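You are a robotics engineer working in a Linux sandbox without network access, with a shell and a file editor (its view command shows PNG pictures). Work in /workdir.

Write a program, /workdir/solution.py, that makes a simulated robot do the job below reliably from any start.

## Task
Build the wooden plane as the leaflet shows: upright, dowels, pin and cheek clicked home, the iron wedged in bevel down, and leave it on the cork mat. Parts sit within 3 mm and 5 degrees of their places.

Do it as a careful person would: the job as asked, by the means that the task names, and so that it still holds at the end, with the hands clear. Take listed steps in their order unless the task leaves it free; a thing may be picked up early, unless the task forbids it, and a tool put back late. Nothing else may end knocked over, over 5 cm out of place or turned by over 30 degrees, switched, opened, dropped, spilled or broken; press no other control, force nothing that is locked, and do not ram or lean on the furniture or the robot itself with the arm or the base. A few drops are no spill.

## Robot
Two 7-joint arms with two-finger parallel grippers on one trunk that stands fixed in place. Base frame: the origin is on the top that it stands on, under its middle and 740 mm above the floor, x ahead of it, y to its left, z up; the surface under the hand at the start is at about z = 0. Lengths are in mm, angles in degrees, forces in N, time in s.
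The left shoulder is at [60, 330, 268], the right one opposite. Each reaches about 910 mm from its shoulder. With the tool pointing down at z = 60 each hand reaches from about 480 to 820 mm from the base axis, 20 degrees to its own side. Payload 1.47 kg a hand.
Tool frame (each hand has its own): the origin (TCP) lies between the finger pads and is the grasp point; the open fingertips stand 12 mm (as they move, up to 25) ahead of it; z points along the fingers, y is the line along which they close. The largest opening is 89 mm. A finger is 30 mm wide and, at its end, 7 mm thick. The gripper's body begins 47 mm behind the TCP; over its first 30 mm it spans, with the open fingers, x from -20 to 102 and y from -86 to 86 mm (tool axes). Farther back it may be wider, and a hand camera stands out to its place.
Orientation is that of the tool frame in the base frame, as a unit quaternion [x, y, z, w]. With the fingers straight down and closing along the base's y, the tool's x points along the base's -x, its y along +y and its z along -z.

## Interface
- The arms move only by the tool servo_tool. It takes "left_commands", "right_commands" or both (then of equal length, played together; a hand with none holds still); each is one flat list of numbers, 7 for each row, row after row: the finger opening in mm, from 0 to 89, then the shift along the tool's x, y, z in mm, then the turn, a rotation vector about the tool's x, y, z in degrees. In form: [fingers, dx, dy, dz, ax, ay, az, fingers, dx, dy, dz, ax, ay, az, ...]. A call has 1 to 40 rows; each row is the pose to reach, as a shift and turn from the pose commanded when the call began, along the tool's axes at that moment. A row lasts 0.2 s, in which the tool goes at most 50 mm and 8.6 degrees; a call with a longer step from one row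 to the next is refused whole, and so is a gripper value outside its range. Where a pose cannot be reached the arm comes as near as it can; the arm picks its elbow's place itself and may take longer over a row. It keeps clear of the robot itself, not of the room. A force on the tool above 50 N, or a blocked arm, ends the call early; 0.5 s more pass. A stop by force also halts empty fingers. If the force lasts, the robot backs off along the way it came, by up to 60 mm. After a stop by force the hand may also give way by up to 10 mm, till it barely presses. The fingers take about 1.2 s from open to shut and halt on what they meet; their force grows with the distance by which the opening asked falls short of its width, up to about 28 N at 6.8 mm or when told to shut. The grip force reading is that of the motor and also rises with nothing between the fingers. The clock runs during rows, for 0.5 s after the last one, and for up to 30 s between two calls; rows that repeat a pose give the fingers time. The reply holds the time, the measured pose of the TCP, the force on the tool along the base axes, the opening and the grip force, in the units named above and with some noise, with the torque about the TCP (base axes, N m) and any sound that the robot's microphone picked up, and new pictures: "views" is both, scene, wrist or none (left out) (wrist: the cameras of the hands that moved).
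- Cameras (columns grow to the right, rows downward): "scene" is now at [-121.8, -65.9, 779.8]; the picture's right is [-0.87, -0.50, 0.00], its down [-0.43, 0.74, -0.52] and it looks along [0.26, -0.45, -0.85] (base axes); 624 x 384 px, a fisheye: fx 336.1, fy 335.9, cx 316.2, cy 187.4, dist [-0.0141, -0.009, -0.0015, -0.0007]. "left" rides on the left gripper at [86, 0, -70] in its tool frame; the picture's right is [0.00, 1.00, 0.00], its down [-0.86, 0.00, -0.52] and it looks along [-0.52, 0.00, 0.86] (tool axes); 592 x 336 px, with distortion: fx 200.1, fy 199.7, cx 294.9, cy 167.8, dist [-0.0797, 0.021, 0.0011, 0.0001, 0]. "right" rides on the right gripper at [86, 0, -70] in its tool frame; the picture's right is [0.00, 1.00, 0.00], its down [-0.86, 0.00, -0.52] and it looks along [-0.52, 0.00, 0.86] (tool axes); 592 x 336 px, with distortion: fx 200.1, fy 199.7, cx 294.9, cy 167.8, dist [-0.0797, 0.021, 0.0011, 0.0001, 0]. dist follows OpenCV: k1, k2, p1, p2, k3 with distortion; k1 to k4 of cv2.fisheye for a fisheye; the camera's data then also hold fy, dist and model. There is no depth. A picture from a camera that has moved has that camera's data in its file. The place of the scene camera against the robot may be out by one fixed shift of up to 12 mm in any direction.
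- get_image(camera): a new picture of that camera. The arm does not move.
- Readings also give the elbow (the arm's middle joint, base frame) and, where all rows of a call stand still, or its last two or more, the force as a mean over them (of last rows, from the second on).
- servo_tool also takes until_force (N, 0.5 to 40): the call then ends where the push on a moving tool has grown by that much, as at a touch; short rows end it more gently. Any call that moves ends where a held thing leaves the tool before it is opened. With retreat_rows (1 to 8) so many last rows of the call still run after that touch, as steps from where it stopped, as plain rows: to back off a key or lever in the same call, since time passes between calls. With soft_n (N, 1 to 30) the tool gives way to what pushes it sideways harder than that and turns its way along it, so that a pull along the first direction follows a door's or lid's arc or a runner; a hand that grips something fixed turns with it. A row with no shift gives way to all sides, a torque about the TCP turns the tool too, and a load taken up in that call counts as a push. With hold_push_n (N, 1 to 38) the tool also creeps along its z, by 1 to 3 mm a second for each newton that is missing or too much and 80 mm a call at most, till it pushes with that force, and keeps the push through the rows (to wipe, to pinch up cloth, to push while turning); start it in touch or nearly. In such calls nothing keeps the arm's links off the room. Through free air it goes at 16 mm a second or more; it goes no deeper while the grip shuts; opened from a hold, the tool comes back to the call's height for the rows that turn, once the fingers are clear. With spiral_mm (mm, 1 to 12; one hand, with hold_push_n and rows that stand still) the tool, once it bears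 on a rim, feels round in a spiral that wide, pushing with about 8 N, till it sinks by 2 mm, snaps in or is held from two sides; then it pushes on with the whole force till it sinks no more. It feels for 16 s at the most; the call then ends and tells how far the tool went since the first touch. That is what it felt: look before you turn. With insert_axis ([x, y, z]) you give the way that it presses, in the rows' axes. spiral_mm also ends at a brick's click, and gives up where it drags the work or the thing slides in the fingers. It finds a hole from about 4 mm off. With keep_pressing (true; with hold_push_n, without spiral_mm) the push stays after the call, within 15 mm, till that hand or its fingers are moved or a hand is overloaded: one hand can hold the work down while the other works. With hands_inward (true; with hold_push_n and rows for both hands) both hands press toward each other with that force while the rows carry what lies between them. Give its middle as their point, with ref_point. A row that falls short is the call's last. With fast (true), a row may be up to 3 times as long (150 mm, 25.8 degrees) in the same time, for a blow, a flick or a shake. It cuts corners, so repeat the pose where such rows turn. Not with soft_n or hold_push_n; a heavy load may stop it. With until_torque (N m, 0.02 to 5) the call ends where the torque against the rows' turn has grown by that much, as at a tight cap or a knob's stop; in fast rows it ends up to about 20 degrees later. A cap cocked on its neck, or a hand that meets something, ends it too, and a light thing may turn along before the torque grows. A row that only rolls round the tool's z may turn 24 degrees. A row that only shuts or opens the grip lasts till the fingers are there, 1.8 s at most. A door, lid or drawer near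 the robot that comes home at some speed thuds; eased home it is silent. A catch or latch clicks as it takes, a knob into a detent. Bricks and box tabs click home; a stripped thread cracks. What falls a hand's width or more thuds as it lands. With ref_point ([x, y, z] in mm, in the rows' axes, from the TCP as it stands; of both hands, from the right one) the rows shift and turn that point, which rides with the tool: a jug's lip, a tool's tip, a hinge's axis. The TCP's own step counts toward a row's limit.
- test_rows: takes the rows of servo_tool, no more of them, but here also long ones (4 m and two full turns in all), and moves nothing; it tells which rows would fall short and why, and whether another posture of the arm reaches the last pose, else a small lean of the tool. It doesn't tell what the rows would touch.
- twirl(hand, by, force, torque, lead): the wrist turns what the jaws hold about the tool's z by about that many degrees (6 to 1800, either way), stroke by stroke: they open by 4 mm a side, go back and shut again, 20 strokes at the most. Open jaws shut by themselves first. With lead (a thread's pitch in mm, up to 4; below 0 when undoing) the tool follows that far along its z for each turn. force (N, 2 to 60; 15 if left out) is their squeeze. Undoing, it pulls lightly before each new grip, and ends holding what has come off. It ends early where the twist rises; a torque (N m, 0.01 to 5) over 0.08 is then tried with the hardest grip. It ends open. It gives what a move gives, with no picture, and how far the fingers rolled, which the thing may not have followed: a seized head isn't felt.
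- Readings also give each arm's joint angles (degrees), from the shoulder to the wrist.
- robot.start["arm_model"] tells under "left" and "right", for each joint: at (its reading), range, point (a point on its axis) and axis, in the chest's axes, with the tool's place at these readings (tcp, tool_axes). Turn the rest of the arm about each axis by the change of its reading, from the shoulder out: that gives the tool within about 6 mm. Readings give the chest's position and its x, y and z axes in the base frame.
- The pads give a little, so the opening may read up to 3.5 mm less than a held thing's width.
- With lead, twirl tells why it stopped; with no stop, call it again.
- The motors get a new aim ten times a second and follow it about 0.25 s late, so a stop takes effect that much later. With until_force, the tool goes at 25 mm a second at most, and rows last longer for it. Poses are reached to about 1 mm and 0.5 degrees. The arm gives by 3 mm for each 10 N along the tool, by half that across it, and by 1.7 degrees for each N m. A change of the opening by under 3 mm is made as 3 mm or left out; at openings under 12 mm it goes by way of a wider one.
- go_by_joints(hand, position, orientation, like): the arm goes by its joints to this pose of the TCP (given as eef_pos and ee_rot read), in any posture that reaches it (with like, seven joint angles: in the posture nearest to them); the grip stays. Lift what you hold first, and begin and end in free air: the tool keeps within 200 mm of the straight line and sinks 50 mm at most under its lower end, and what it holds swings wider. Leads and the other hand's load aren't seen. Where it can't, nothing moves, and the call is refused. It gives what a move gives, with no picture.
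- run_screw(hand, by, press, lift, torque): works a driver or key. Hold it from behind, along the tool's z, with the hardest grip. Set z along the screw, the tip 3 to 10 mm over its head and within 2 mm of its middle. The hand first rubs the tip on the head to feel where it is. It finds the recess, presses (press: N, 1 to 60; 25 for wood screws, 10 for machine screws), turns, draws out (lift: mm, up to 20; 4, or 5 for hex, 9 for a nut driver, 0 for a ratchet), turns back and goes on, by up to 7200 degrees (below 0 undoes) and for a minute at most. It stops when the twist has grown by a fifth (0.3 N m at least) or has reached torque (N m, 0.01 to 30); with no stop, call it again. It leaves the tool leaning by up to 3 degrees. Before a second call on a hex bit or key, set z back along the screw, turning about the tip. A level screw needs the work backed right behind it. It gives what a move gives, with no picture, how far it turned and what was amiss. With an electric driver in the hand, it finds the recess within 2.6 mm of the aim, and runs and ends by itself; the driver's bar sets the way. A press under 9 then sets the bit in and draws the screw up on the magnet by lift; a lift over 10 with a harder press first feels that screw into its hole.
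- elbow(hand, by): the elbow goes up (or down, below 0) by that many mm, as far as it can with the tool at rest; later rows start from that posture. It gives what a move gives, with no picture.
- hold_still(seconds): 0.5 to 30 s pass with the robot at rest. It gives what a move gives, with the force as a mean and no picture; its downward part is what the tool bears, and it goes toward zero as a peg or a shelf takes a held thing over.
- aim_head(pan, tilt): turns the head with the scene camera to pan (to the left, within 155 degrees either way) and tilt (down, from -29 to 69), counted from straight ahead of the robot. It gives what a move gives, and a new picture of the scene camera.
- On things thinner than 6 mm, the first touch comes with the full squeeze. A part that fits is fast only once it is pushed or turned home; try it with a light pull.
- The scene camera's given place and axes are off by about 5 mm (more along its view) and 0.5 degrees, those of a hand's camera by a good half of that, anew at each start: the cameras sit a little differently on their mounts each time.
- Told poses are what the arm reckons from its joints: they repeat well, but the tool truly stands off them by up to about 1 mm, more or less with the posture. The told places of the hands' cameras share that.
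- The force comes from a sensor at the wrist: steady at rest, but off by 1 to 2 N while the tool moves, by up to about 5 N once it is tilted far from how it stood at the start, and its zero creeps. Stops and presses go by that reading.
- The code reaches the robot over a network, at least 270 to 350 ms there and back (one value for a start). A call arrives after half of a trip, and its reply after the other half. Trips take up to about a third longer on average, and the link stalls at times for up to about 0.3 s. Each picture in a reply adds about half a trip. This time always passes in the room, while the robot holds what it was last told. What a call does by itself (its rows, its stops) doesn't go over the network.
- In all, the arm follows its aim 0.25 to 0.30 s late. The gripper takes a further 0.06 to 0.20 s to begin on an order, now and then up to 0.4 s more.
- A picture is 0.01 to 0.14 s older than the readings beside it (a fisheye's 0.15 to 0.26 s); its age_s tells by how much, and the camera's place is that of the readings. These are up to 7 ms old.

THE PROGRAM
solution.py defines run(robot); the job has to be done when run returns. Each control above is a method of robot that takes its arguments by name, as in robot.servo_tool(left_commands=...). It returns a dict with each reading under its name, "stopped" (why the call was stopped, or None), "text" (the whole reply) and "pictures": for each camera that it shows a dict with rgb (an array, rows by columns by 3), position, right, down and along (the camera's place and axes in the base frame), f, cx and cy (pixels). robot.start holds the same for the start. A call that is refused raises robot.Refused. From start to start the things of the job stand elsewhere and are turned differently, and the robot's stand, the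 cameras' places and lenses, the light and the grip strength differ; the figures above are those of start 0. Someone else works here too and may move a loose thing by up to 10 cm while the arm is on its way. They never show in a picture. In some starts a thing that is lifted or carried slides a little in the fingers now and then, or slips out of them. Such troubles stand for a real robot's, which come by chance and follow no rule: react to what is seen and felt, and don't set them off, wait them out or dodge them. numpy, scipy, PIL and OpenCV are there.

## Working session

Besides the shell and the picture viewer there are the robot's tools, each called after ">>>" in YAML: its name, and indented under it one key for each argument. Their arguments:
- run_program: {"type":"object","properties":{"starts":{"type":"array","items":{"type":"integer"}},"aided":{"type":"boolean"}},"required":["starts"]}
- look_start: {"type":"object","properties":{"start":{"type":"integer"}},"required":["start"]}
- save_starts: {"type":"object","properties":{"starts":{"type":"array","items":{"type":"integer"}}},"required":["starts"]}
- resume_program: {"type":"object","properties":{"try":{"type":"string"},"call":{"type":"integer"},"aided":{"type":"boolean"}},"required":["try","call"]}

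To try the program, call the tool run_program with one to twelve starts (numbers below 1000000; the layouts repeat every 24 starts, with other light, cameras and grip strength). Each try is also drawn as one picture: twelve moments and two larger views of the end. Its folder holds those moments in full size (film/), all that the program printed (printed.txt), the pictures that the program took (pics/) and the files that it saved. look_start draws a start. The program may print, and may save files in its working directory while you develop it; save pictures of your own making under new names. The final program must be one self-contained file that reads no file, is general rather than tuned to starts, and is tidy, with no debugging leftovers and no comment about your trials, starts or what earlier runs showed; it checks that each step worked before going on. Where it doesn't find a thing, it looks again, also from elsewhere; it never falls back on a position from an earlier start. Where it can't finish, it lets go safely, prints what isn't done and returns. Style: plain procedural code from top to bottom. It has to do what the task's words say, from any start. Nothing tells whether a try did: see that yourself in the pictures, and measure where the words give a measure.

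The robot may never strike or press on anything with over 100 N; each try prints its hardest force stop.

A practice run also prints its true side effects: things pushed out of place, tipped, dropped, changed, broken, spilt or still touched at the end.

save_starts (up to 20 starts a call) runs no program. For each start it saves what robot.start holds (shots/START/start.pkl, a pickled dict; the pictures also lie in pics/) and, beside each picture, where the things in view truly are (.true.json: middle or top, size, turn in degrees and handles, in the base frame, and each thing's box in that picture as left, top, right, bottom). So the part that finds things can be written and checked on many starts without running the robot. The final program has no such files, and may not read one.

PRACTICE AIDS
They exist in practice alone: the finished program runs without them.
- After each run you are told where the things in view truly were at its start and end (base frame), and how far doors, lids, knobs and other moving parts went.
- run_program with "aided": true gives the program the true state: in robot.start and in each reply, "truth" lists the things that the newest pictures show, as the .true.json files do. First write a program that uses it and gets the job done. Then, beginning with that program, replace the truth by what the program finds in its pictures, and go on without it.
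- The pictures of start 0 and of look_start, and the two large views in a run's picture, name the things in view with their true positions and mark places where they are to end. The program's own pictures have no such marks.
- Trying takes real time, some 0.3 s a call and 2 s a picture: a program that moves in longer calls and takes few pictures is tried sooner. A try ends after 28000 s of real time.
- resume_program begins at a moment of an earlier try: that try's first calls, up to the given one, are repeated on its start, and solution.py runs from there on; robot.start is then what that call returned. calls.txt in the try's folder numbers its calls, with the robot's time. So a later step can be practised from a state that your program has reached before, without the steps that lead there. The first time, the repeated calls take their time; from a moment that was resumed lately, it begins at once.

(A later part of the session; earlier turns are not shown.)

```bash
cd /workdir && sed -n 1,330p src/60_steps.py
```

```text
# ---------------------------------------------------------------- handling parts

UP = np.array([0.0, 0.0, 1.0])
PECKS = [(x, y, 0.0) for x, y in [(0, 0), *ring(1.4, 6), *ring(2.7, 12)]]


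def pinch(x, y, height, yaw, lean, width):
    """The grip whose fingertips stand at x, y of a part's frame, with their lower corners at height."""
    tips = shift(x, y, height + 15 * abs(np.sin(np.radians(lean))))
    return tips @ down(yaw, lean) @ shift(0, 0, -tip_ahead(width))


def edge_grips(places, height):
    """Grips across a wooden part's sole and top, each given as (x, yaw, lean)."""
    return [pinch(x, 26, height, yaw, lean, 52) for x, yaw, lean in places]


def grasp(pose, grip, width, corners, play=16):
    """Comes down on a part and shuts the fingers on it; gives the grip as it came out."""
    state["opening"], across = width + play, (pose @ grip)[:3, 1]
    move(shift(*55 * unit(UP - across * across[2])) @ pose @ grip)
    if feel(pose @ grip, 8) and state["tool"][2, 3] > (pose @ grip)[2, 3] + 3:
        raise Setback("the fingers met something on their way down")
    set_fingers(max(width - 12, 0))
    if abs(state["width"] - width) > 2.5:
        raise Setback("the fingers did not close on the part")
    x, _, z = (inverse(pose @ grip) @ state["tool"])[:3, 3]
    grip = grip @ shift(x, 0, z)
    state["held"] = {"grip": grip, "width": width, "corners": apply(inverse(grip), corners), "source": state["aim"]}
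    return grip


def release(hover):
    """Takes the push off the tool, opens the fingers and draws back to a hover."""
    if state["width"] > state["opening"] + 3:
        state["let go"] = state["tool"]
    state["held"] = None
    follow([state["tool"]], rest=2)
    set_fingers(min(state["width"] + 16, 89))
    clear = shift(*(hover[:3, 3] - state["aim"][:3, 3]) * 0.4) @ state["aim"]
    glide(between(state["aim"], clear, 8) + between(clear, hover))


def feed(seat, back, mouth, offsets, early=2.5):
    """Feeds the held part toward its seat, from back, till it is past the mouth; gives the seat that took it.

    A touch that comes sooner than early before the mouth means that the part has slid.
    """
    if feel(shift(*back * (mouth + 5)) @ seat, 5):
        raise Setback("the part has slid in the fingers")
    for offset in offsets:
        place = shift(*offset) @ seat
        move(shift(*back * (mouth + 5)) @ place, 4)
        for force, least in ((5, 0.9), (10, 2.5)):
            touched = feel(shift(*back * (mouth - 4.5)) @ place, force, 1)
            depth = mouth - (state["tool"][:3, 3] - place[:3, 3]) @ back
            log("   feed", np.array(offset), "depth %.1f" % depth)
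            if not touched or depth > 2.5:
                return place
            if depth < -early:
                raise Setback("the part has slid in the fingers")
            if depth < least:
                break
    move(shift(*back * (mouth + 5)) @ seat, 4)
    raise Setback("the part did not find its way in")


def clear_hand():
    """Lays a held part down where it was taken, and raises the open hand."""
    if state["held"]:
        source, lowest = state["held"]["source"], apply(state["aim"], state["held"]["corners"])[:, 2].min()
        glide(between(state["aim"], raised(state["aim"], max(state["clear height"] - lowest, 5)), 10))
        travel(raised(source, 85))
        move(raised(source, 30))
        feel(raised(source, -4), 5)
    release(raised(state["tool"], np.clip(150 - state["tool"][2, 3], 10, 100)))


def prod(point, direction, tool, force, depth):
    """Pushes with the shut fingertips on a point, along a direction; tool gives their orientation."""
    def at(ahead):
        return shift(*(point + direction * ahead - tool[:3, 3])) @ tool @ shift(0, 0, -tip_ahead(0))

    state["opening"] = 0
    travel(raised(at(-25), 30), at(0))
    move(at(-12), 10)
    feel(at(depth), force, 1)
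    move(at(-25), 10)
    move(raised(at(-25), 50))


# ---------------------------------------------------------------- picking up what has fallen

# The middle of a part's grips, other places for them along its x, and the fingertips' heights over that middle.
HOLDS = {
    "heel": ((-50, 26, 20), (0, -10), (3, 10)),
    "toe": ((62, 26, 20), (0,), (3, 10)),
    "walnut": ((0, 26, 4.5), (0, 25, -25, 50, -50), (-7, -3.5)),
    "iron": ((0, 0, 2), (0, -25, 25, -45), (-5, -1.5)),
    "wedge": ((-15, 0, 7), (0, -15), (-6, -2)),
}


def untried(tools):
    return [tool for tool in tools if all(max(apart(tool, other)) > 10 for other in state["tried"])]


def pick_up(pose, choices, corners, targets=(None,)):
    """Lifts a loose part by the first of the choices, as (width, tool poses), that the arm reaches; gives the grip.

    Tool poses that keep the hand off the leaflet and the mast come before all others.
    """
    height = state["clear height"] + 13
    roomy = [(width, [tool for tool in tools if room_at(apply(tool, hand_corners(width + 14))).min() > -6])
             for width, tools in choices]
    for target, (width, tools) in itertools.product(targets, roomy + choices):
        state["opening"] = width + 14
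        grip = hover_over(pose, [inverse(pose) @ tool for tool in untried(tools)], target, height)
        if grip is not None:
            state["tried"].append(pose @ grip)
            grip = grasp(pose, grip, width, corners, 14)
            move(raised(pose @ grip, height), 10)
            return grip
    return None


def set_down(choices, back, up):
    """Sets the held part down with the first of the choices of tool poses that the arm reaches, and draws back."""
    for tools in choices:
        tool = hover_over(np.eye(4), tools, None, state["clear height"] + 5)
        if tool is not None:
            move(raised(tool, 20), 10)
            feel(raised(tool, -6), 3, 2)
            release(raised(state["tool"] @ shift(0, 0, -back), up))
            move(raised(state["aim"], 66 - up))
            return
    raise Setback("there is no room to set the fallen part down")


def rod_grips(rod, radius, tops):
    """Choices of free tool poses on a fallen rod; the first ones let it be stood up at once."""
    def grips(alongs, yaws, leans, width):
        tools = [flat(*apply(rod, [0, 0, ROD / 2 + along]), yaw_of(rod @ turn(y=-90)) + yaw)
                 @ pinch(ahead, 0, -radius - 1, 0, lean, width)
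                 for (lean, ahead), along, yaw in itertools.product(leans, alongs, yaws)]
        return free_of(tops, tools, width + 14)

    lies, standing = rod[2, 2] < 0.2, [(20, 0), (13, 0)]
    tools = grips((16, 9), [180], standing, 2 * radius) + (grips((-16, -9), [0], standing, 2 * radius) if lies else [])
    others = [(0, 0), (0, 10), (0, -10), (20, 11), (-20, -11), (35, 11), (-35, -11)]
    return [(2 * radius, [tool for tool in tools if awkwardness(tool, 24) < 25]),
            (2 * radius, grips((0, 15, -15), (0, 180), others, 2 * radius)),
            (ROD, grips([0], (90, -90), others, ROD) if lies else [])]


def stand_rod(number):
    """Finds a rod that has left the fingers, stands it on the cherry cheek if it has fallen, and gives its place."""
    corners = rod_solid(number)[1]
    radius, body, tops = corners[:, 0].max(), state["at"]["body"], tops_of_things()
    stands = [body @ flat(x, 38, 9, yaw) for x in (-48, 34) for yaw in range(0, 360, 20)]
    lying = shift(-ROD / 2, 0, radius) @ turn(y=90)
    beds = [body @ flat(14, y, 9, yaw) @ lying for y in (34, 42) for yaw in (0, 180)]
    beds += [state["at"]["mat"] @ flat(30, y, MAT_TOP, yaw) @ lying for y in (-85, 85) for yaw in range(0, 360, 45)]
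    sockets = [body @ shift(*HOLES[number], 0), state["at"]["block"] @ shift(SLOTS[number], 0, 0)]
    for _ in range(4):
        rod = seek(rod_in, number, [0, 0, ROD / 2], [state["let go"], *sockets], 110)
        if rod is None:
            raise Setback("the rod that left the fingers was not found")
        if rod[2, 2] > 0.95:
            place = apply(rod, [0, 0, ROD / 2])[:2]
            return shift(*place, tops[np.linalg.norm(tops[:, :2] - place, axis=1) < 2.5, 2].max(initial=11) - 5)
        grip = pick_up(rod, rod_grips(rod, radius, tops), corners)
        if grip is None:
            raise Setback("there is no room for the fingers at the fallen rod")
        if rod[2, 2] < 0.2 and grip[2, 0] < 0:
            grip = turn(x=180) @ shift(0, 0, -ROD) @ grip
        choices = [[place @ grip for place in places] for places in (stands, beds)]
        set_down((free_of(tops, tools, state["width"] + 16) for tools in choices), 30, 65)
    raise Setback("the fallen rod does not stay on its end")


def frame_across(point, across):
    """The frame at a point whose y is this direction, with its z as near to up as that allows."""
    frame, up = shift(*point), unit(UP - across * across[2])
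    frame[:3, :3] = np.array([np.cross(across, up), across, up]).T
    return frame


def part_grips(name, pose, tops):
    """Choices of free tool poses across a fallen part's y or z, whichever lies more level first."""
    (x, y, z), alongs, heights = HOLDS[name]
    corners, choices = shape_of(name)[0][0][1], []
    for axis in sorted((1, 2), key=lambda axis: abs(pose[2, axis]) - 0.1 * axis):
        width, tools = 15 if (name, axis) == ("wedge", 2) else np.ptp(corners[:, axis]), []
        leans = (0, -18, 18, -35, 35, -50, 50) if abs(pose[2, axis]) < 0.75 else ()
        for lean, along, yaw in itertools.product(leans, alongs, (0, 180)):
            frame = frame_across(apply(pose, [x + along, y, z]), pose[:3, axis])
            deepest_first = [frame @ pinch(0, 0, height, yaw, lean, width) for height in heights]
            tools += free_of(tops, deepest_first, width + 14, 15)[:1]
        choices.append((width, tools))
    return choices


def landing_places():
    """Places on the table to the left of the mat, turned every way."""
    spots = np.vstack([polar(62, 240, 0)[:2, 3] + ring(radius, count) for radius, count in ((0, 1), (40, 6))])
    return [flat(*spot, 0, yaw) for spot in spots for yaw in range(0, 360, 30)]


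def landings(name, part, grip, tops):
    """Free tool poses that set a held part down, turned as given, on a landing place."""
    part = shift(*-apply(part, HOLDS[name][0])) @ part
    height = -apply(part, shape_of(name)[0][0][1])[:, 2].min()
    tools = [raised(place, height) @ part @ grip for place in landing_places()]
    return free_of(tops, [tool for tool in tools if room_at(apply(tool, [WRIST]))[0] > 100], state["width"] + 16, 5)


def turn_over(name, pose, tops):
    """Stands a flat part that lies face down on one end, past the upright, so that it comes to lie face up.

    Tells whether the hand could take it for that.
    """
    corners, (middle, _, heights) = shape_of(name)[0][0][1], HOLDS[name]
    half, width = corners[:, 0].max(), np.ptp(corners[:, 1])
    ends = [frame_across(apply(pose, middle), side * pose[:3, 1]) for side in (1, -1)]
    tools = [free_of(tops, [end @ pinch(28 - half, 0, height, 180, -52, width) for height in heights], width + 14, 15)
             for end in ends]
    grip = pick_up(pose, [(width, [tool for free in tools for tool in free[:1]])], corners)
    if grip is None:
        return False
    hold = max((inverse(end) @ pose @ grip for end in ends), key=lambda hold: hold[0, 2])
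    standing = shift(half, 0, 0) @ turn(y=72) @ shift(-half, 0, middle[2]) @ turn(x=180) @ hold
    strip = prism(rectangle(half + 10, width / 2 + 15), 6, 99)
    tools = [place @ standing for place in landing_places()
             if depth_in(strip, apply(inverse(place), tops)).max() < 0 and room_at(apply(place, strip)).min() > 0]
    set_down([free_of(tops, tools, width + 16, 35)], 55, 0)
    return True


def seen_at(name, place, grips):
    """The pose of a part that a close look shows face up near a place, or None."""
    state["opening"] = 89
    return None if hover_over(place, grips, None, 100) is None else spot(look(), name, place)


def retrieve(name, seat, grips, width):
    """Lays a part that has left the fingers face up and clear; gives the grips that suit it, none if it is seated."""
    site, middle, tops = state["sites"][name], shift(*HOLDS[name][0]), tops_of_things(name)
    for _ in range(5):
        seen = seen_at(name, site, grips)
        if seen is not None and any(max(apart(seen @ turn(z=yaw), site)) < 8 for yaw in (0, 180)):
            return grips
        pose = seek(tumbled_pose, name, middle[:3, 3], [state["let go"], site @ middle, seat @ middle], 190)
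        if pose is None:
            return grips
        if all(np.less(apart(pose @ middle, seat @ middle), (6, 8))):
            return []
        level = pose[2, 2] > 0.999 and abs(laid(name, pose)[2, 3] - pose[2, 3]) < 5
        flipped = name == "walnut" and pose[2, 2] < -0.99
        blank = name == "iron" and seen is None and np.linalg.norm((pose - site)[:3, 3]) < 8
        if (flipped or blank) and turn_over(name, site if blank and not level else pose, tops):
            continue
        if level:
            pose = state["at"][name] = laid(name, pose)
            if max(apart(pose @ middle, site @ middle)) < 15:
                return grips
            easy = [grip for grip in grips
                    if free_of(tops, [pose @ grip], width + 16) and awkwardness(pose @ grip, 68) < 40]
            if easy and (name in WOOD or pose[2, 3] > REST_TOP - 1):
                return easy
        homes = [site] if name not in ("heel", "toe") and pose[2, 2] > 0.7 else []
        grip = pick_up(pose, part_grips(name, pose, tops), shape_of(name)[0][0][1], homes + [None])
        if grip is None and level:
            return grips
        if grip is None:
            raise Setback("there is no room for the fingers at the fallen part")
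        axis = 1 if abs(grip[1, 1]) > 0.7 else 2
        lying = [[home @ grip for home in homes], landings(name, turn(x=180 * flipped), grip, tops)]
        if axis == 1 and any(lying):
            set_down(lying, 0, 65)
        else:
            tipped = turn(x=56) @ inverse(frame_across(pose[:3, 3], pose[:3, axis])) @ pose
            set_down([landings(name, tipped, grip, tops)], 55, 0)
    raise Setback("the fallen part does not come to lie face up")


# ---------------------------------------------------------------- the leaflet's steps

def bring(name, grips, width, target, corners):
    """Carries a thing low over the mat to the target, where the arm can work on it."""
    for _ in range(4):
        pose, grip = locate(name, grips, target, 70 if name == "upright" else 100)
        distance, angle = apart(pose, target)
        if distance < 5 and angle < 3:
            return
        grip = grasp(pose, grip, width, corners)
        move(raised(pose @ grip, 8), 4)
        move(raised(target @ grip, 6), 10)
        feel(raised(target @ grip, -3), 5, 1)
        release(raised(target @ grip, 80))
        state["at"][name] = target
    raise Setback("it does not stay where it is set down")


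def lay_body(name="body", slack=20):
    """Lays the cherry cheek, with all that is on it, where the arm can work on all of it."""
    site = state["at"]["mat"] @ flat(68, 0, MAT_TOP, -90)
    distance, angle = apart(state["at"][name], site)
    if name == "cherry" or distance > slack or angle > 10:
        places = [(side * x, yaw + side * skew, lean) for x, skew in ((50, 0), (60, 0), (60, 12))
                  for lean in (-15, -25, -35, -45) for side, yaw in ((1, 0), (-1, 180))]
        bring(name, edge_grips(places, 1.5), 52, site, wood_solid("cherry")[1])
    state["at"]["body"] = state["at"][name]


def end_miss(picture, end):
    """How far the held rod's chamfered end is seen off this point along the fingers' width, as a level shift."""
    toward, misses = unit((picture["told"][:3, 3] - end) * [1, 1, 0]), np.arange(-11, 14, 0.2)
    tints = sample(picture["tint"], project(picture, end + (2.7 + misses[:, None]) * toward))
    rod, beyond = np.median(tints[:20], 0), np.median(tints[-20:], 0)
    miss = misses[np.cumsum((tints - (rod + beyond) / 2) @ (rod - beyond)).argmax()]
    return toward * miss * (np.linalg.norm(rod - beyond) > 0.15)


def reach_rod(number, hold):
    """Hovers over a rod that stands in its slot, or that has been stood up after a fall; gives the tool pose on it."""
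    radius = rod_solid(number)[1][:, 0].max()
    if state["tries"] == 0 or state["tries"] % 2:
```

```bash
cd /workdir && cat src/10_base.py; cat src/57_loose.py
```

```text
"""Builds the wooden plane with the right arm and its hand camera.

Lengths are in mm, angles in degrees, forces in N; poses are 4 x 4 matrices.
A wooden part's frame has x toward the toe, y up from the sole and z across the plane,
from the cherry cheek toward the walnut one, with z = 0 on the face that the part lies on.
The frames of the iron and the wedge lie in the middle of their undersides, with x toward the thin end.
The upright body's frame lies in the middle of its sole, with x toward the toe and z up.
"""
import itertools

import cv2
import numpy as np
from scipy.optimize import least_squares, minimize
from scipy.spatial import ConvexHull
from scipy.spatial.transform import Rotation

COLUMN = np.array([60.0, -330.0])
SHOULDER = np.array([60.0, -330.0, 268.0])
WRIST = np.array([0.0, 0.0, -247.0])
CAMERA = np.array([86.0, 0.0, -70.0])
MAST = [((-50, -28, 0), (76, 28, 120)), ((-40, -25, 120), (35, 25, 400))]
WALL_Y = -730.0
LEAFLET_HALF, LEAFLET_DEPTH, LEAFLET_HEIGHT = 210.0, 96.5, 265.0
MAT_TOP, REST_TOP, ROD = 4.0, 16.0, 55.0
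HOLES = np.array([[76, 30], [54, 14], [-26, 16], [-72, 24], [6.9, 35]], float)
SLOTS = [68, 34, -34, -68, 0]
HEEL_END = [(-67, 52), (-87, 44), (-95, 24), (-95, 0)]
TOE_END = [(95, 0), (95, 30), (89, 45), (73, 52)]
WOOD = {
    "cherry": {"outline": HEEL_END + TOE_END, "thick": 9, "seat": 0, "holes": [0, 1, 2, 3, 4]},
    "heel": {"outline": HEEL_END + [(20, 0), (-32, 52)], "thick": 40, "seat": 9, "holes": [2, 3]},
    "toe": {"outline": TOE_END + [(51, 52), (28, 3), (28, 0)], "thick": 40, "seat": 9, "holes": [0, 1]},
    "walnut": {"outline": HEEL_END + TOE_END, "thick": 9, "seat": 49, "holes": [0, 1, 2, 3, 4]},
}
# ln(red / green) and ln(green / blue), counted from those of the blue table.
TINTS = {"cherry": (0.62, 0.58), "walnut": (0.445, 0.38), "heel": (0.40, 0.49), "toe": (0.40, 0.49),
         "block": (0.305, 0.465), "dowel": (0.265, 0.355), "iron": (0.18, 0.17), "leaflet": (0.18, 0.17),
         "cork": (0.46, 0.66)}

state = {}


class Setback(Exception):
    """What spoilt one try at a step."""


# ---------------------------------------------------------------- geometry

def shift(x, y, z):
    pose = np.eye(4)
    pose[:3, 3] = x, y, z
    return pose


def turn(x=0.0, y=0.0, z=0.0):
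    """The turn by this rotation vector."""
    pose = np.eye(4)
    pose[:3, :3] = cv2.Rodrigues(np.radians(np.array([x, y, z], float)))[0]
    return pose


def flat(x, y, z, yaw):
    return shift(x, y, z) @ turn(z=yaw)


def down(yaw=0.0, lean=0.0):
    """Fingers down with the camera looking toward yaw; a positive lean tips them that way."""
    return turn(z=yaw) @ turn(y=180.0 - lean)


def polar(bearing, radius, height, yaw=0.0, lean=0.0):
    """A tool pose counted from the arm's column; at yaw 0 the camera looks toward the column."""
    return flat(*COLUMN, height, bearing) @ shift(radius, 0, 0) @ down(180 + yaw, lean)


def inverse(pose):
    return np.linalg.inv(pose)


def apply(pose, points):
    return np.asarray(points, float) @ pose[:3, :3].T + pose[:3, 3]


def rotation_vector(pose):
    return Rotation.from_matrix(pose[:3, :3]).as_rotvec(degrees=True)


def yaw_of(pose):
    return float(np.degrees(np.arctan2(pose[1, 0], pose[0, 0])))


def wrap(angle):
    return (angle + 180.0) % 360.0 - 180.0


def apart(first, second):
    """The distance and the angle between two poses."""
    return (float(np.linalg.norm(first[:3, 3] - second[:3, 3])),
            float(np.linalg.norm(rotation_vector(inverse(first) @ second))))


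def raised(pose, height):
    return shift(0, 0, height) @ pose


def unit(vector):
    return np.asarray(vector, float) / np.linalg.norm(vector)


def prism(outline, low, high):
    return np.array([(x, y, z) for z in (low, high) for x, y in outline], float)


def rectangle(half_x, half_y):
    return [(-half_x, -half_y), (half_x, -half_y), (half_x, half_y), (-half_x, half_y)]


def ring(radius, count):
    angles = np.linspace(0, 2 * np.pi, count, endpoint=False)
    return radius * np.c_[np.cos(angles), np.sin(angles)]


def tip_ahead(width):
    """How far the fingertips stand ahead of the TCP at this opening."""
    return float(np.sqrt(55.0 ** 2 - (width / 2 - 9.0) ** 2) - 30.5)


# ---------------------------------------------------------------- the arm's model

def joint_chain(angles):
    """The tool's pose, and a point and the axis of each joint, at these joint angles."""
    model = state["model"]
    carried, points, axes = shift(*state["chest"]), [], []
    for point, axis, reading, angle in zip(model["point"], model["axis"], model["at"], angles):
        point, axis = np.array(point), unit(axis)
        points.append(apply(carried, point))
        axes.append(carried[:3, :3] @ axis)
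        carried = carried @ shift(*point) @ turn(*(axis * (angle - reading))) @ shift(*-point)
    tool = shift(*model["tcp"])
    tool[:3, :3] = Rotation.from_matrix(np.array(model["tool_axes"]).T).as_matrix()
    return carried @ tool, np.array(points), np.array(axes)


def solve_joints(pose, swivel):
    """Joint angles for a pose with the third joint at swivel, or None."""
    wrist = apply(pose, WRIST)[:2] - COLUMN
    angles = np.array([np.degrees(np.arctan2(wrist[1], wrist[0])), -20, 0, 145, 0, 55, 0], float)
    tool, _, axes = joint_chain(angles)
    angles[6] = rotation_vector(pose @ inverse(tool)) @ axes[6]
    for _ in range(80):
        angles[2] += np.clip(swivel - angles[2], -6, 6)
        tool, points, axes = joint_chain(angles)
        error = np.r_[pose[:3, 3] - tool[:3, 3], 200 * np.radians(rotation_vector(pose @ inverse(tool)))]
        if np.linalg.norm(error) < 0.2 and abs(angles[2] - swivel) < 1e-6:
            return np.r_[wrap(angles[:3]), angles[3], wrap(angles[4:])]
        jacobian = np.vstack([np.cross(axes, tool[:3, 3] - points).T, 200 * axes.T])
        jacobian[:, 2] = 0
        step = np.degrees(jacobian.T @ np.linalg.solve(jacobian @ jacobian.T + 25 * np.eye(6), error))
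        angles += step * min(1.0, 15 / (np.abs(step).max() + 1e-9))
    return None


def posture_for(poses):
    """The strain of the posture that stays farthest off the joints' ends at these poses, and its first angles."""
    low = np.array([-165, -70, -165, 20, -120, 12, -155])
    high = np.array([165, 70, 165, 174, 120, 150, 155])
    best, least = None, np.inf
    for swivel in (0, 35, -35, 70, -70):
        strain, solutions = 0.04 * abs(swivel), []
        for pose in poses:
            angles = solve_joints(pose, swivel) if strain < least else None
            if angles is None:
                strain = np.inf
                break
            over = np.maximum(low - angles, 0) + np.maximum(angles - high, 0)
            strain += over @ [1, 0.2, 1, 1, 0.2, 0.2, 0.5] + 0.003 * abs(angles[6]) + 5 * max(angles[3] - 180, 0)
            solutions.append(angles)
        if strain < least:
            best, least = solutions[0], strain
    return least, best


def hand_corners(opening):
    """Points in the tool's frame that span the fingers, the camera and the wrist."""
    finger, knuckle = opening / 2 + 8, opening / 2 + 42
    corners = [(x, y, z) for x in (-18, 18) for y, z in ((finger, tip_ahead(opening)), (knuckle, -47), (knuckle, -77))]
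    corners += [(x, 33, z) for x in (-33, 33) for z in (-150, -295)]
    corners += [(102, 25, -47), (105, 25, -100), (47, 0, -295), (-47, 0, -295)]
    return np.array([(x, side * y, z) for x, y, z in corners for side in (-1, 1)])


def room_at(points):
    """How far each of the points stays from the wall, the column, the mast and the leaflet."""
    room = np.minimum(points[:, 1] - WALL_Y, np.linalg.norm(points[:, :2] - COLUMN, axis=1) - 45)
    for low, high in MAST:
        room = np.minimum(room, np.maximum(np.subtract(low, points), np.subtract(points, high)).max(1))
    if "leaflet" in state["at"]:
        x, y, z = apply(inverse(state["at"]["leaflet"]), points).T
        room = np.minimum(room, np.max([z * LEAFLET_DEPTH / LEAFLET_HEIGHT - y, np.abs(x) - LEAFLET_HALF,
                                        z - LEAFLET_HEIGHT], axis=0))
    return room


def awkwardness(pose, opening):
    """How near a tool pose brings the arm to its joints' ends, to its own column and to the room."""
    off_column = np.linalg.norm(apply(pose, hand_corners(89))[:, :2] - COLUMN, axis=1).min()
    return (posture_for([pose])[0] + 2 * max(10 - room_at(apply(pose, hand_corners(opening))).min(), 0)
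            + 2 * max(72 - off_column, 0))


def grip_costs(grips, places, opening):
    """For each grip, a tool pose in a part's frame, how awkward it is with the part at these places."""
    return np.array([0.3 * rank + sum(awkwardness(place @ grip, opening) for place in places)
                     for rank, grip in enumerate(grips)])


def between(start, end, step=30.0, step_turn=6.0):
    """Evenly spaced poses on the straight way from start to end."""
    distance, angle = apart(start, end)
    count = int(max(1, np.ceil(distance / step), np.ceil(angle / step_turn)))
    change = inverse(start) @ end
    return [start @ shift(*(change[:3, 3] * k / count)) @ turn(*(rotation_vector(change) * k / count))
            for k in range(1, count + 1)]


def curve(start, end, lift, outward, level):
    """Poses on a curve round the arm's column; its middle is lifted, bowed outward and levelled as told."""
    ends = []
    for pose in (start, end):
        x, y = pose[:2, 3] - COLUMN
        bearing, yaw = np.degrees(np.arctan2(y, x)), np.degrees(np.arctan2(-pose[0, 1], pose[1, 1]))
        tilt = rotation_vector(inverse(down(yaw)) @ pose)
        ends.append(np.array([bearing, np.hypot(x, y), pose[2, 3], wrap(yaw - bearing - 180), *tilt]))
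    ends[0][3] = wrap(ends[0][3] + state["roll"]) - state["roll"]
    poses = []
    for along in np.linspace(0, 1, 25):
        bearing, radius, height, yaw, *tilt = ends[0] + (ends[1] - ends[0]) * along
        bow = min(1.0, 1.3 * np.sin(np.pi * along))
        poses.append(polar(bearing, radius + outward * bow, height + lift * bow, yaw)
                     @ turn(*(np.array(tilt) * (1 - level * bow))))
    return poses


def way(start, end):
    """Rows from one hover to another that keep the hand and its load clear, and the arm from folding up."""
    corners = np.vstack([hand_corners(state["opening"])] + ([state["held"]["corners"]] if state["held"] else []))

    def trouble(bows):
        cost = 0.1 * bows[0] + 0.1 * abs(bows[1]) + 5 * bows[2]
        for pose in curve(start, end, *bows):
            points = apply(pose, corners)
            cost += 3 * max(15 - room_at(points).min(), 0) + max(state["clear height"] - points[:, 2].min(), 0)
            cost += max(230 - np.linalg.norm(apply(pose, WRIST) - SHOULDER), 0)
        return cost

    poses = [start]
    for pose in curve(start, end, *min(itertools.product((0, 40, 90), (0, -30, 30), (0, 1)), key=trouble)):
        distance, angle = apart(poses[-1], pose)
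        if distance > 15 or angle > 3:
            poses += between(poses[-1], pose, 40, 8)
    return poses[1:] + between(poses[-1], end)


# ---------------------------------------------------------------- moving

def measured(reply, hand="right"):
    pose = shift(*reply[hand + "_eef_pos"])
    pose[:3, :3] = Rotation.from_quat(reply[hand + "_ee_rot"]).as_matrix()
    return pose


def take_in(reply):
    state["tool"] = state["aim"] = measured(reply)
    state["left"] = measured(reply, "left")
    state["width"], state["force"] = reply["right_width"], np.array(reply["right_wrist_force"])
    state["roll"] = reply["right_joint angles"][6]
    state["heard"] += str(reply.get("heard") or "")
    return reply


def rows_for(poses, start, opening):
    rows = []
    for pose in poses:
        change = inverse(start) @ pose
        rows += [opening, *change[:3, 3], *rotation_vector(change)]
    return [float(value) for value in rows]


def follow(poses, rest=1, **options):
    """Plays the poses as rows, repeats the last one rest times, and tells why it stopped early, if it did."""
    poses = list(poses) + [poses[-1]] * rest
    while True:
        start, part, poses = state["aim"], poses[:40], poses[40:]
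        rows = rows_for(part, start, state["opening"])
        stopped = take_in(state["robot"].servo_tool(right_commands=rows, **options))["stopped"] or ""
        if "row's line" in stopped:
            line = [pose for a, b in zip([start] + part, part) for pose in between(a, b, 0.25)]
            state["aim"] = min(line, key=lambda pose: np.linalg.norm(pose[:3, 3] - state["tool"][:3, 3]))
        elif not stopped:
            state["aim"] = part[-1]
        if state["held"] and ("left the tool" in stopped or state["width"] < state["held"]["width"] - 4):
            state["let go"], state["held"] = state["tool"], None
            log("   DROPPED", state["tool"][:3, 3])
            raise Setback("the part slipped out of the fingers")
        if stopped or not poses:
            return stopped


def glide(poses):
    """Follows poses through free air and tells whether the last one was reached."""
    for _ in range(2):
        stopped = follow(poses)
        distance, angle = apart(poses[-1], state["tool"])
        if not stopped and distance < 2 and angle < 2:
            return True
        state["aim"] = state["tool"]
        if stopped or distance > 15:
            break
        poses = between(state["aim"], poses[-1])
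    return False


def move(pose, step=30.0):
    if not glide(between(state["aim"], pose, step)):
        raise Setback("the hand was kept from a pose")


def feel(pose, force, step=3.0):
    """Goes straight toward a pose and tells whether the push grew by force on the way."""
    return bool(follow(between(state["aim"], pose, step, step), rest=2, until_force=force))


def set_fingers(opening):
    state["opening"] = opening
    follow([state["aim"]], rest=2)


def reach_of(*poses):
    """Whether the arm reaches the poses "now", only "in another posture", or "not at all"."""
    text = state["robot"].test_rows(right_commands=rows_for(poses, state["aim"], state["opening"]))["text"]
    return "now" if "fall short" not in text else "not at all" if "no clear posture" in text else "in another posture"


def take_posture(pose, *later):
    """Goes by the joints to a pose, in a posture that suits the later poses too; tells whether it got there."""
    like = posture_for([pose, *later])[1]
    if like is not None:
        try:
            take_in(state["robot"].go_by_joints(
                hand="right", position=[float(v) for v in pose[:3, 3]],
                orientation=[float(v) for v in Rotation.from_matrix(pose[:3, :3]).as_quat()],
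                like=[float(v) for v in like]))
        except state["robot"].Refused:
            pass
    return apart(pose, state["tool"])[0] < 60 and glide(between(state["aim"], pose))


def travel(pose, *later):
    """Goes from one hover to another; tells whether it got there with the later poses in reach."""
    if glide(way(state["aim"], pose)):
        reach = reach_of(*later) if later else "now"
        if reach != "in another posture":
            return reach == "now"
    return take_posture(pose, *later) and (not later or reach_of(*later) == "now")


# ---------------------------------------------------------------- a larger part that has left the fingers

def patch_maps(picture, name):
    """Where large patches have the thing's tint, and how far each pixel lies from their rims (4 where unseen)."""
    disc, clear = cv2.getStructuringElement(cv2.MORPH_ELLIPSE, (5, 5)), (picture["clear"] > 0.9).astype(np.uint8)
    patch = (cv2.medianBlur(likeness(picture, name), 5) > 0.75).astype(np.uint8)
    patch = cv2.morphologyEx(cv2.morphologyEx(patch, cv2.MORPH_OPEN, disc), cv2.MORPH_CLOSE, disc, iterations=2)
    rim = (cv2.dilate(patch, np.ones((3, 3), np.uint8)) - patch) * clear
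    distance = np.minimum(cv2.distanceTransform(1 - rim, cv2.DIST_L2, 3), 10)
    return np.where(clear, patch, 0.6).astype(np.float32), np.where(clear, distance, 4).astype(np.float32)


def outline_misfit(pictures, maps, corners):
    """For each set of a convex solid's corners, how many pixels its outline lies off the patches on average."""
    misfit = np.maximum(-corners[..., 2].min(1) - 1, 0)
    for picture, (patch, distance) in zip(pictures, maps):
        pixels = project(picture, corners)
        hull = np.take_along_axis(pixels, (pixels @ ring(1, 24).T).argmax(1)[..., None], 1)
        sides = np.roll(hull, -1, 1) - hull
        lengths = np.linalg.norm(sides, axis=-1)
        off = np.mean([sample(distance - 4, hull + sides * along) + 4 for along in (0.1, 0.37, 0.63, 0.9)], 0)
        bare = 0.4 - sample(patch - 0.6, 0.7 * hull + 0.3 * pixels.mean(1, keepdims=True))
        misfit += ((off * lengths).sum(1) / (lengths.sum(1) + 1e-6) + 6 * bare.mean(1)) / len(pictures)
    return misfit


def flat_cheek(pictures, near):
    """The pose of the walnut cheek where its holes, seen from several sides, agree that it lies flat; else None."""
    for side, foot in itertools.product((1, -1), (0, MAT_TOP)):
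        sightings = [find_wood(picture, "walnut", near[:2], 200, foot, side=side) for picture in pictures]
        poses = [pose for pose, holes in filter(None, sightings) if len(holes) > 3]
        if len(poses) > 1 and all(max(apart(poses[0], pose)) < 1.5 for pose in poses):
            return poses[0] if side > 0 else poses[0] @ shift(0, 0, WOOD["walnut"]["thick"]) @ turn(y=180)
    return None


def tumbled_pose(pictures, name, near):
    """The pose of a part that may lie any way round, from pictures of several sides round a point, or None."""
    if len(pictures) < 2:
        return None
    if name == "walnut" and (pose := flat_cheek(pictures, near)) is not None:
        return pose
    corners, chance = shape_of(name)[0][0][1], np.random.default_rng(0)
    for other, solid in placed_solids(name):
        if TINTS.get(other) == TINTS.get(name) and other in WOOD:
            pictures = [masked(picture, solid) for picture in pictures]
    maps, middle = [patch_maps(picture, name) for picture in pictures], corners.mean(0)
    space = np.vstack([plane_grid(shift(near[0], near[1], z), 200, 200, 4) for z in np.arange(2, 100, 5)])
    votes = np.array([sample(patch, project(picture, space)) for picture, (patch, _) in zip(pictures, maps)])
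    points = space[(votes.min(0) > 0.5) & (votes.max(0) > 0.9)]
    points = points[room_at(points) > 5]
    if len(points) == 0:
        return None

    def judged(places, turns):
        misfit = outline_misfit(pictures, maps, places[:, None] + (corners - middle) @ turns.inv().as_matrix())
        return misfit + 10 * (turns.as_matrix()[:, 2, 2] < 0) * (name not in ("heel", "toe"))

    places, turns = chance.choice(points, 20000), Rotation.random(20000, chance)
    best = np.argsort(judged(places, turns))[:200]
    for size in np.geomspace(1, 0.03, 40):
        parents, steps = np.repeat(best, 10), size * np.tile(np.linspace(0, 1, 10), len(best))[:, None]
        places = places[parents] + 12 * steps * chance.normal(size=(len(parents), 3))
        turns = Rotation.from_rotvec(0.4 * steps * chance.normal(size=(len(parents), 3))) * turns[parents]
        misfits = judged(places, turns)
        best = misfits.reshape(-1, 10).argmin(1) + 10 * np.arange(len(best))
    starts = []
    for k in best[np.argsort(misfits[best])]:
        start = shift(*places[k]) @ turn(*turns[k].as_rotvec(degrees=True))
        if len(starts) < 10 and all(max(apart(start, other)) > 15 for other in starts):
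            starts.append(start)
    solids = [(name, corners)]
    pose, fitting = best_fit(fit_outline(pictures, solids, start @ shift(*-middle), True) for start in starts)
    log("      tumbled", name, apply(pose, middle), "yaw %d tilt %d share %.2f" % (yaw_of(pose), np.degrees(np.arccos(min(pose[2, 2], 1))), fitting), truth_of(name, pose))
    if name == "iron":
        pose = max((pose, pose @ turn(z=180)), key=lambda way: sum(stamp_darkness(view, way) for view in pictures))
    if pose[2, 2] > 0.95:
        feet = (0, MAT_TOP, MAT_TOP + WOOD[name]["seat"] if name in WOOD else REST_TOP)
        levels = [flat(*apply(pose, middle)[:2], foot, yaw_of(pose)) @ shift(*-middle[:2], 0) for foot in feet]
        level = best_fit(fit_outline(pictures, solids, start) for start in levels)
        log("      level", level[0][:3, 3], "%.2f" % level[1])
        pose, fitting = level if level[1] > fitting - 0.06 else (pose, fitting)
    return pose if fitting > 0.55 and room_at(apply(pose, [middle]))[0] > 8 else None
```

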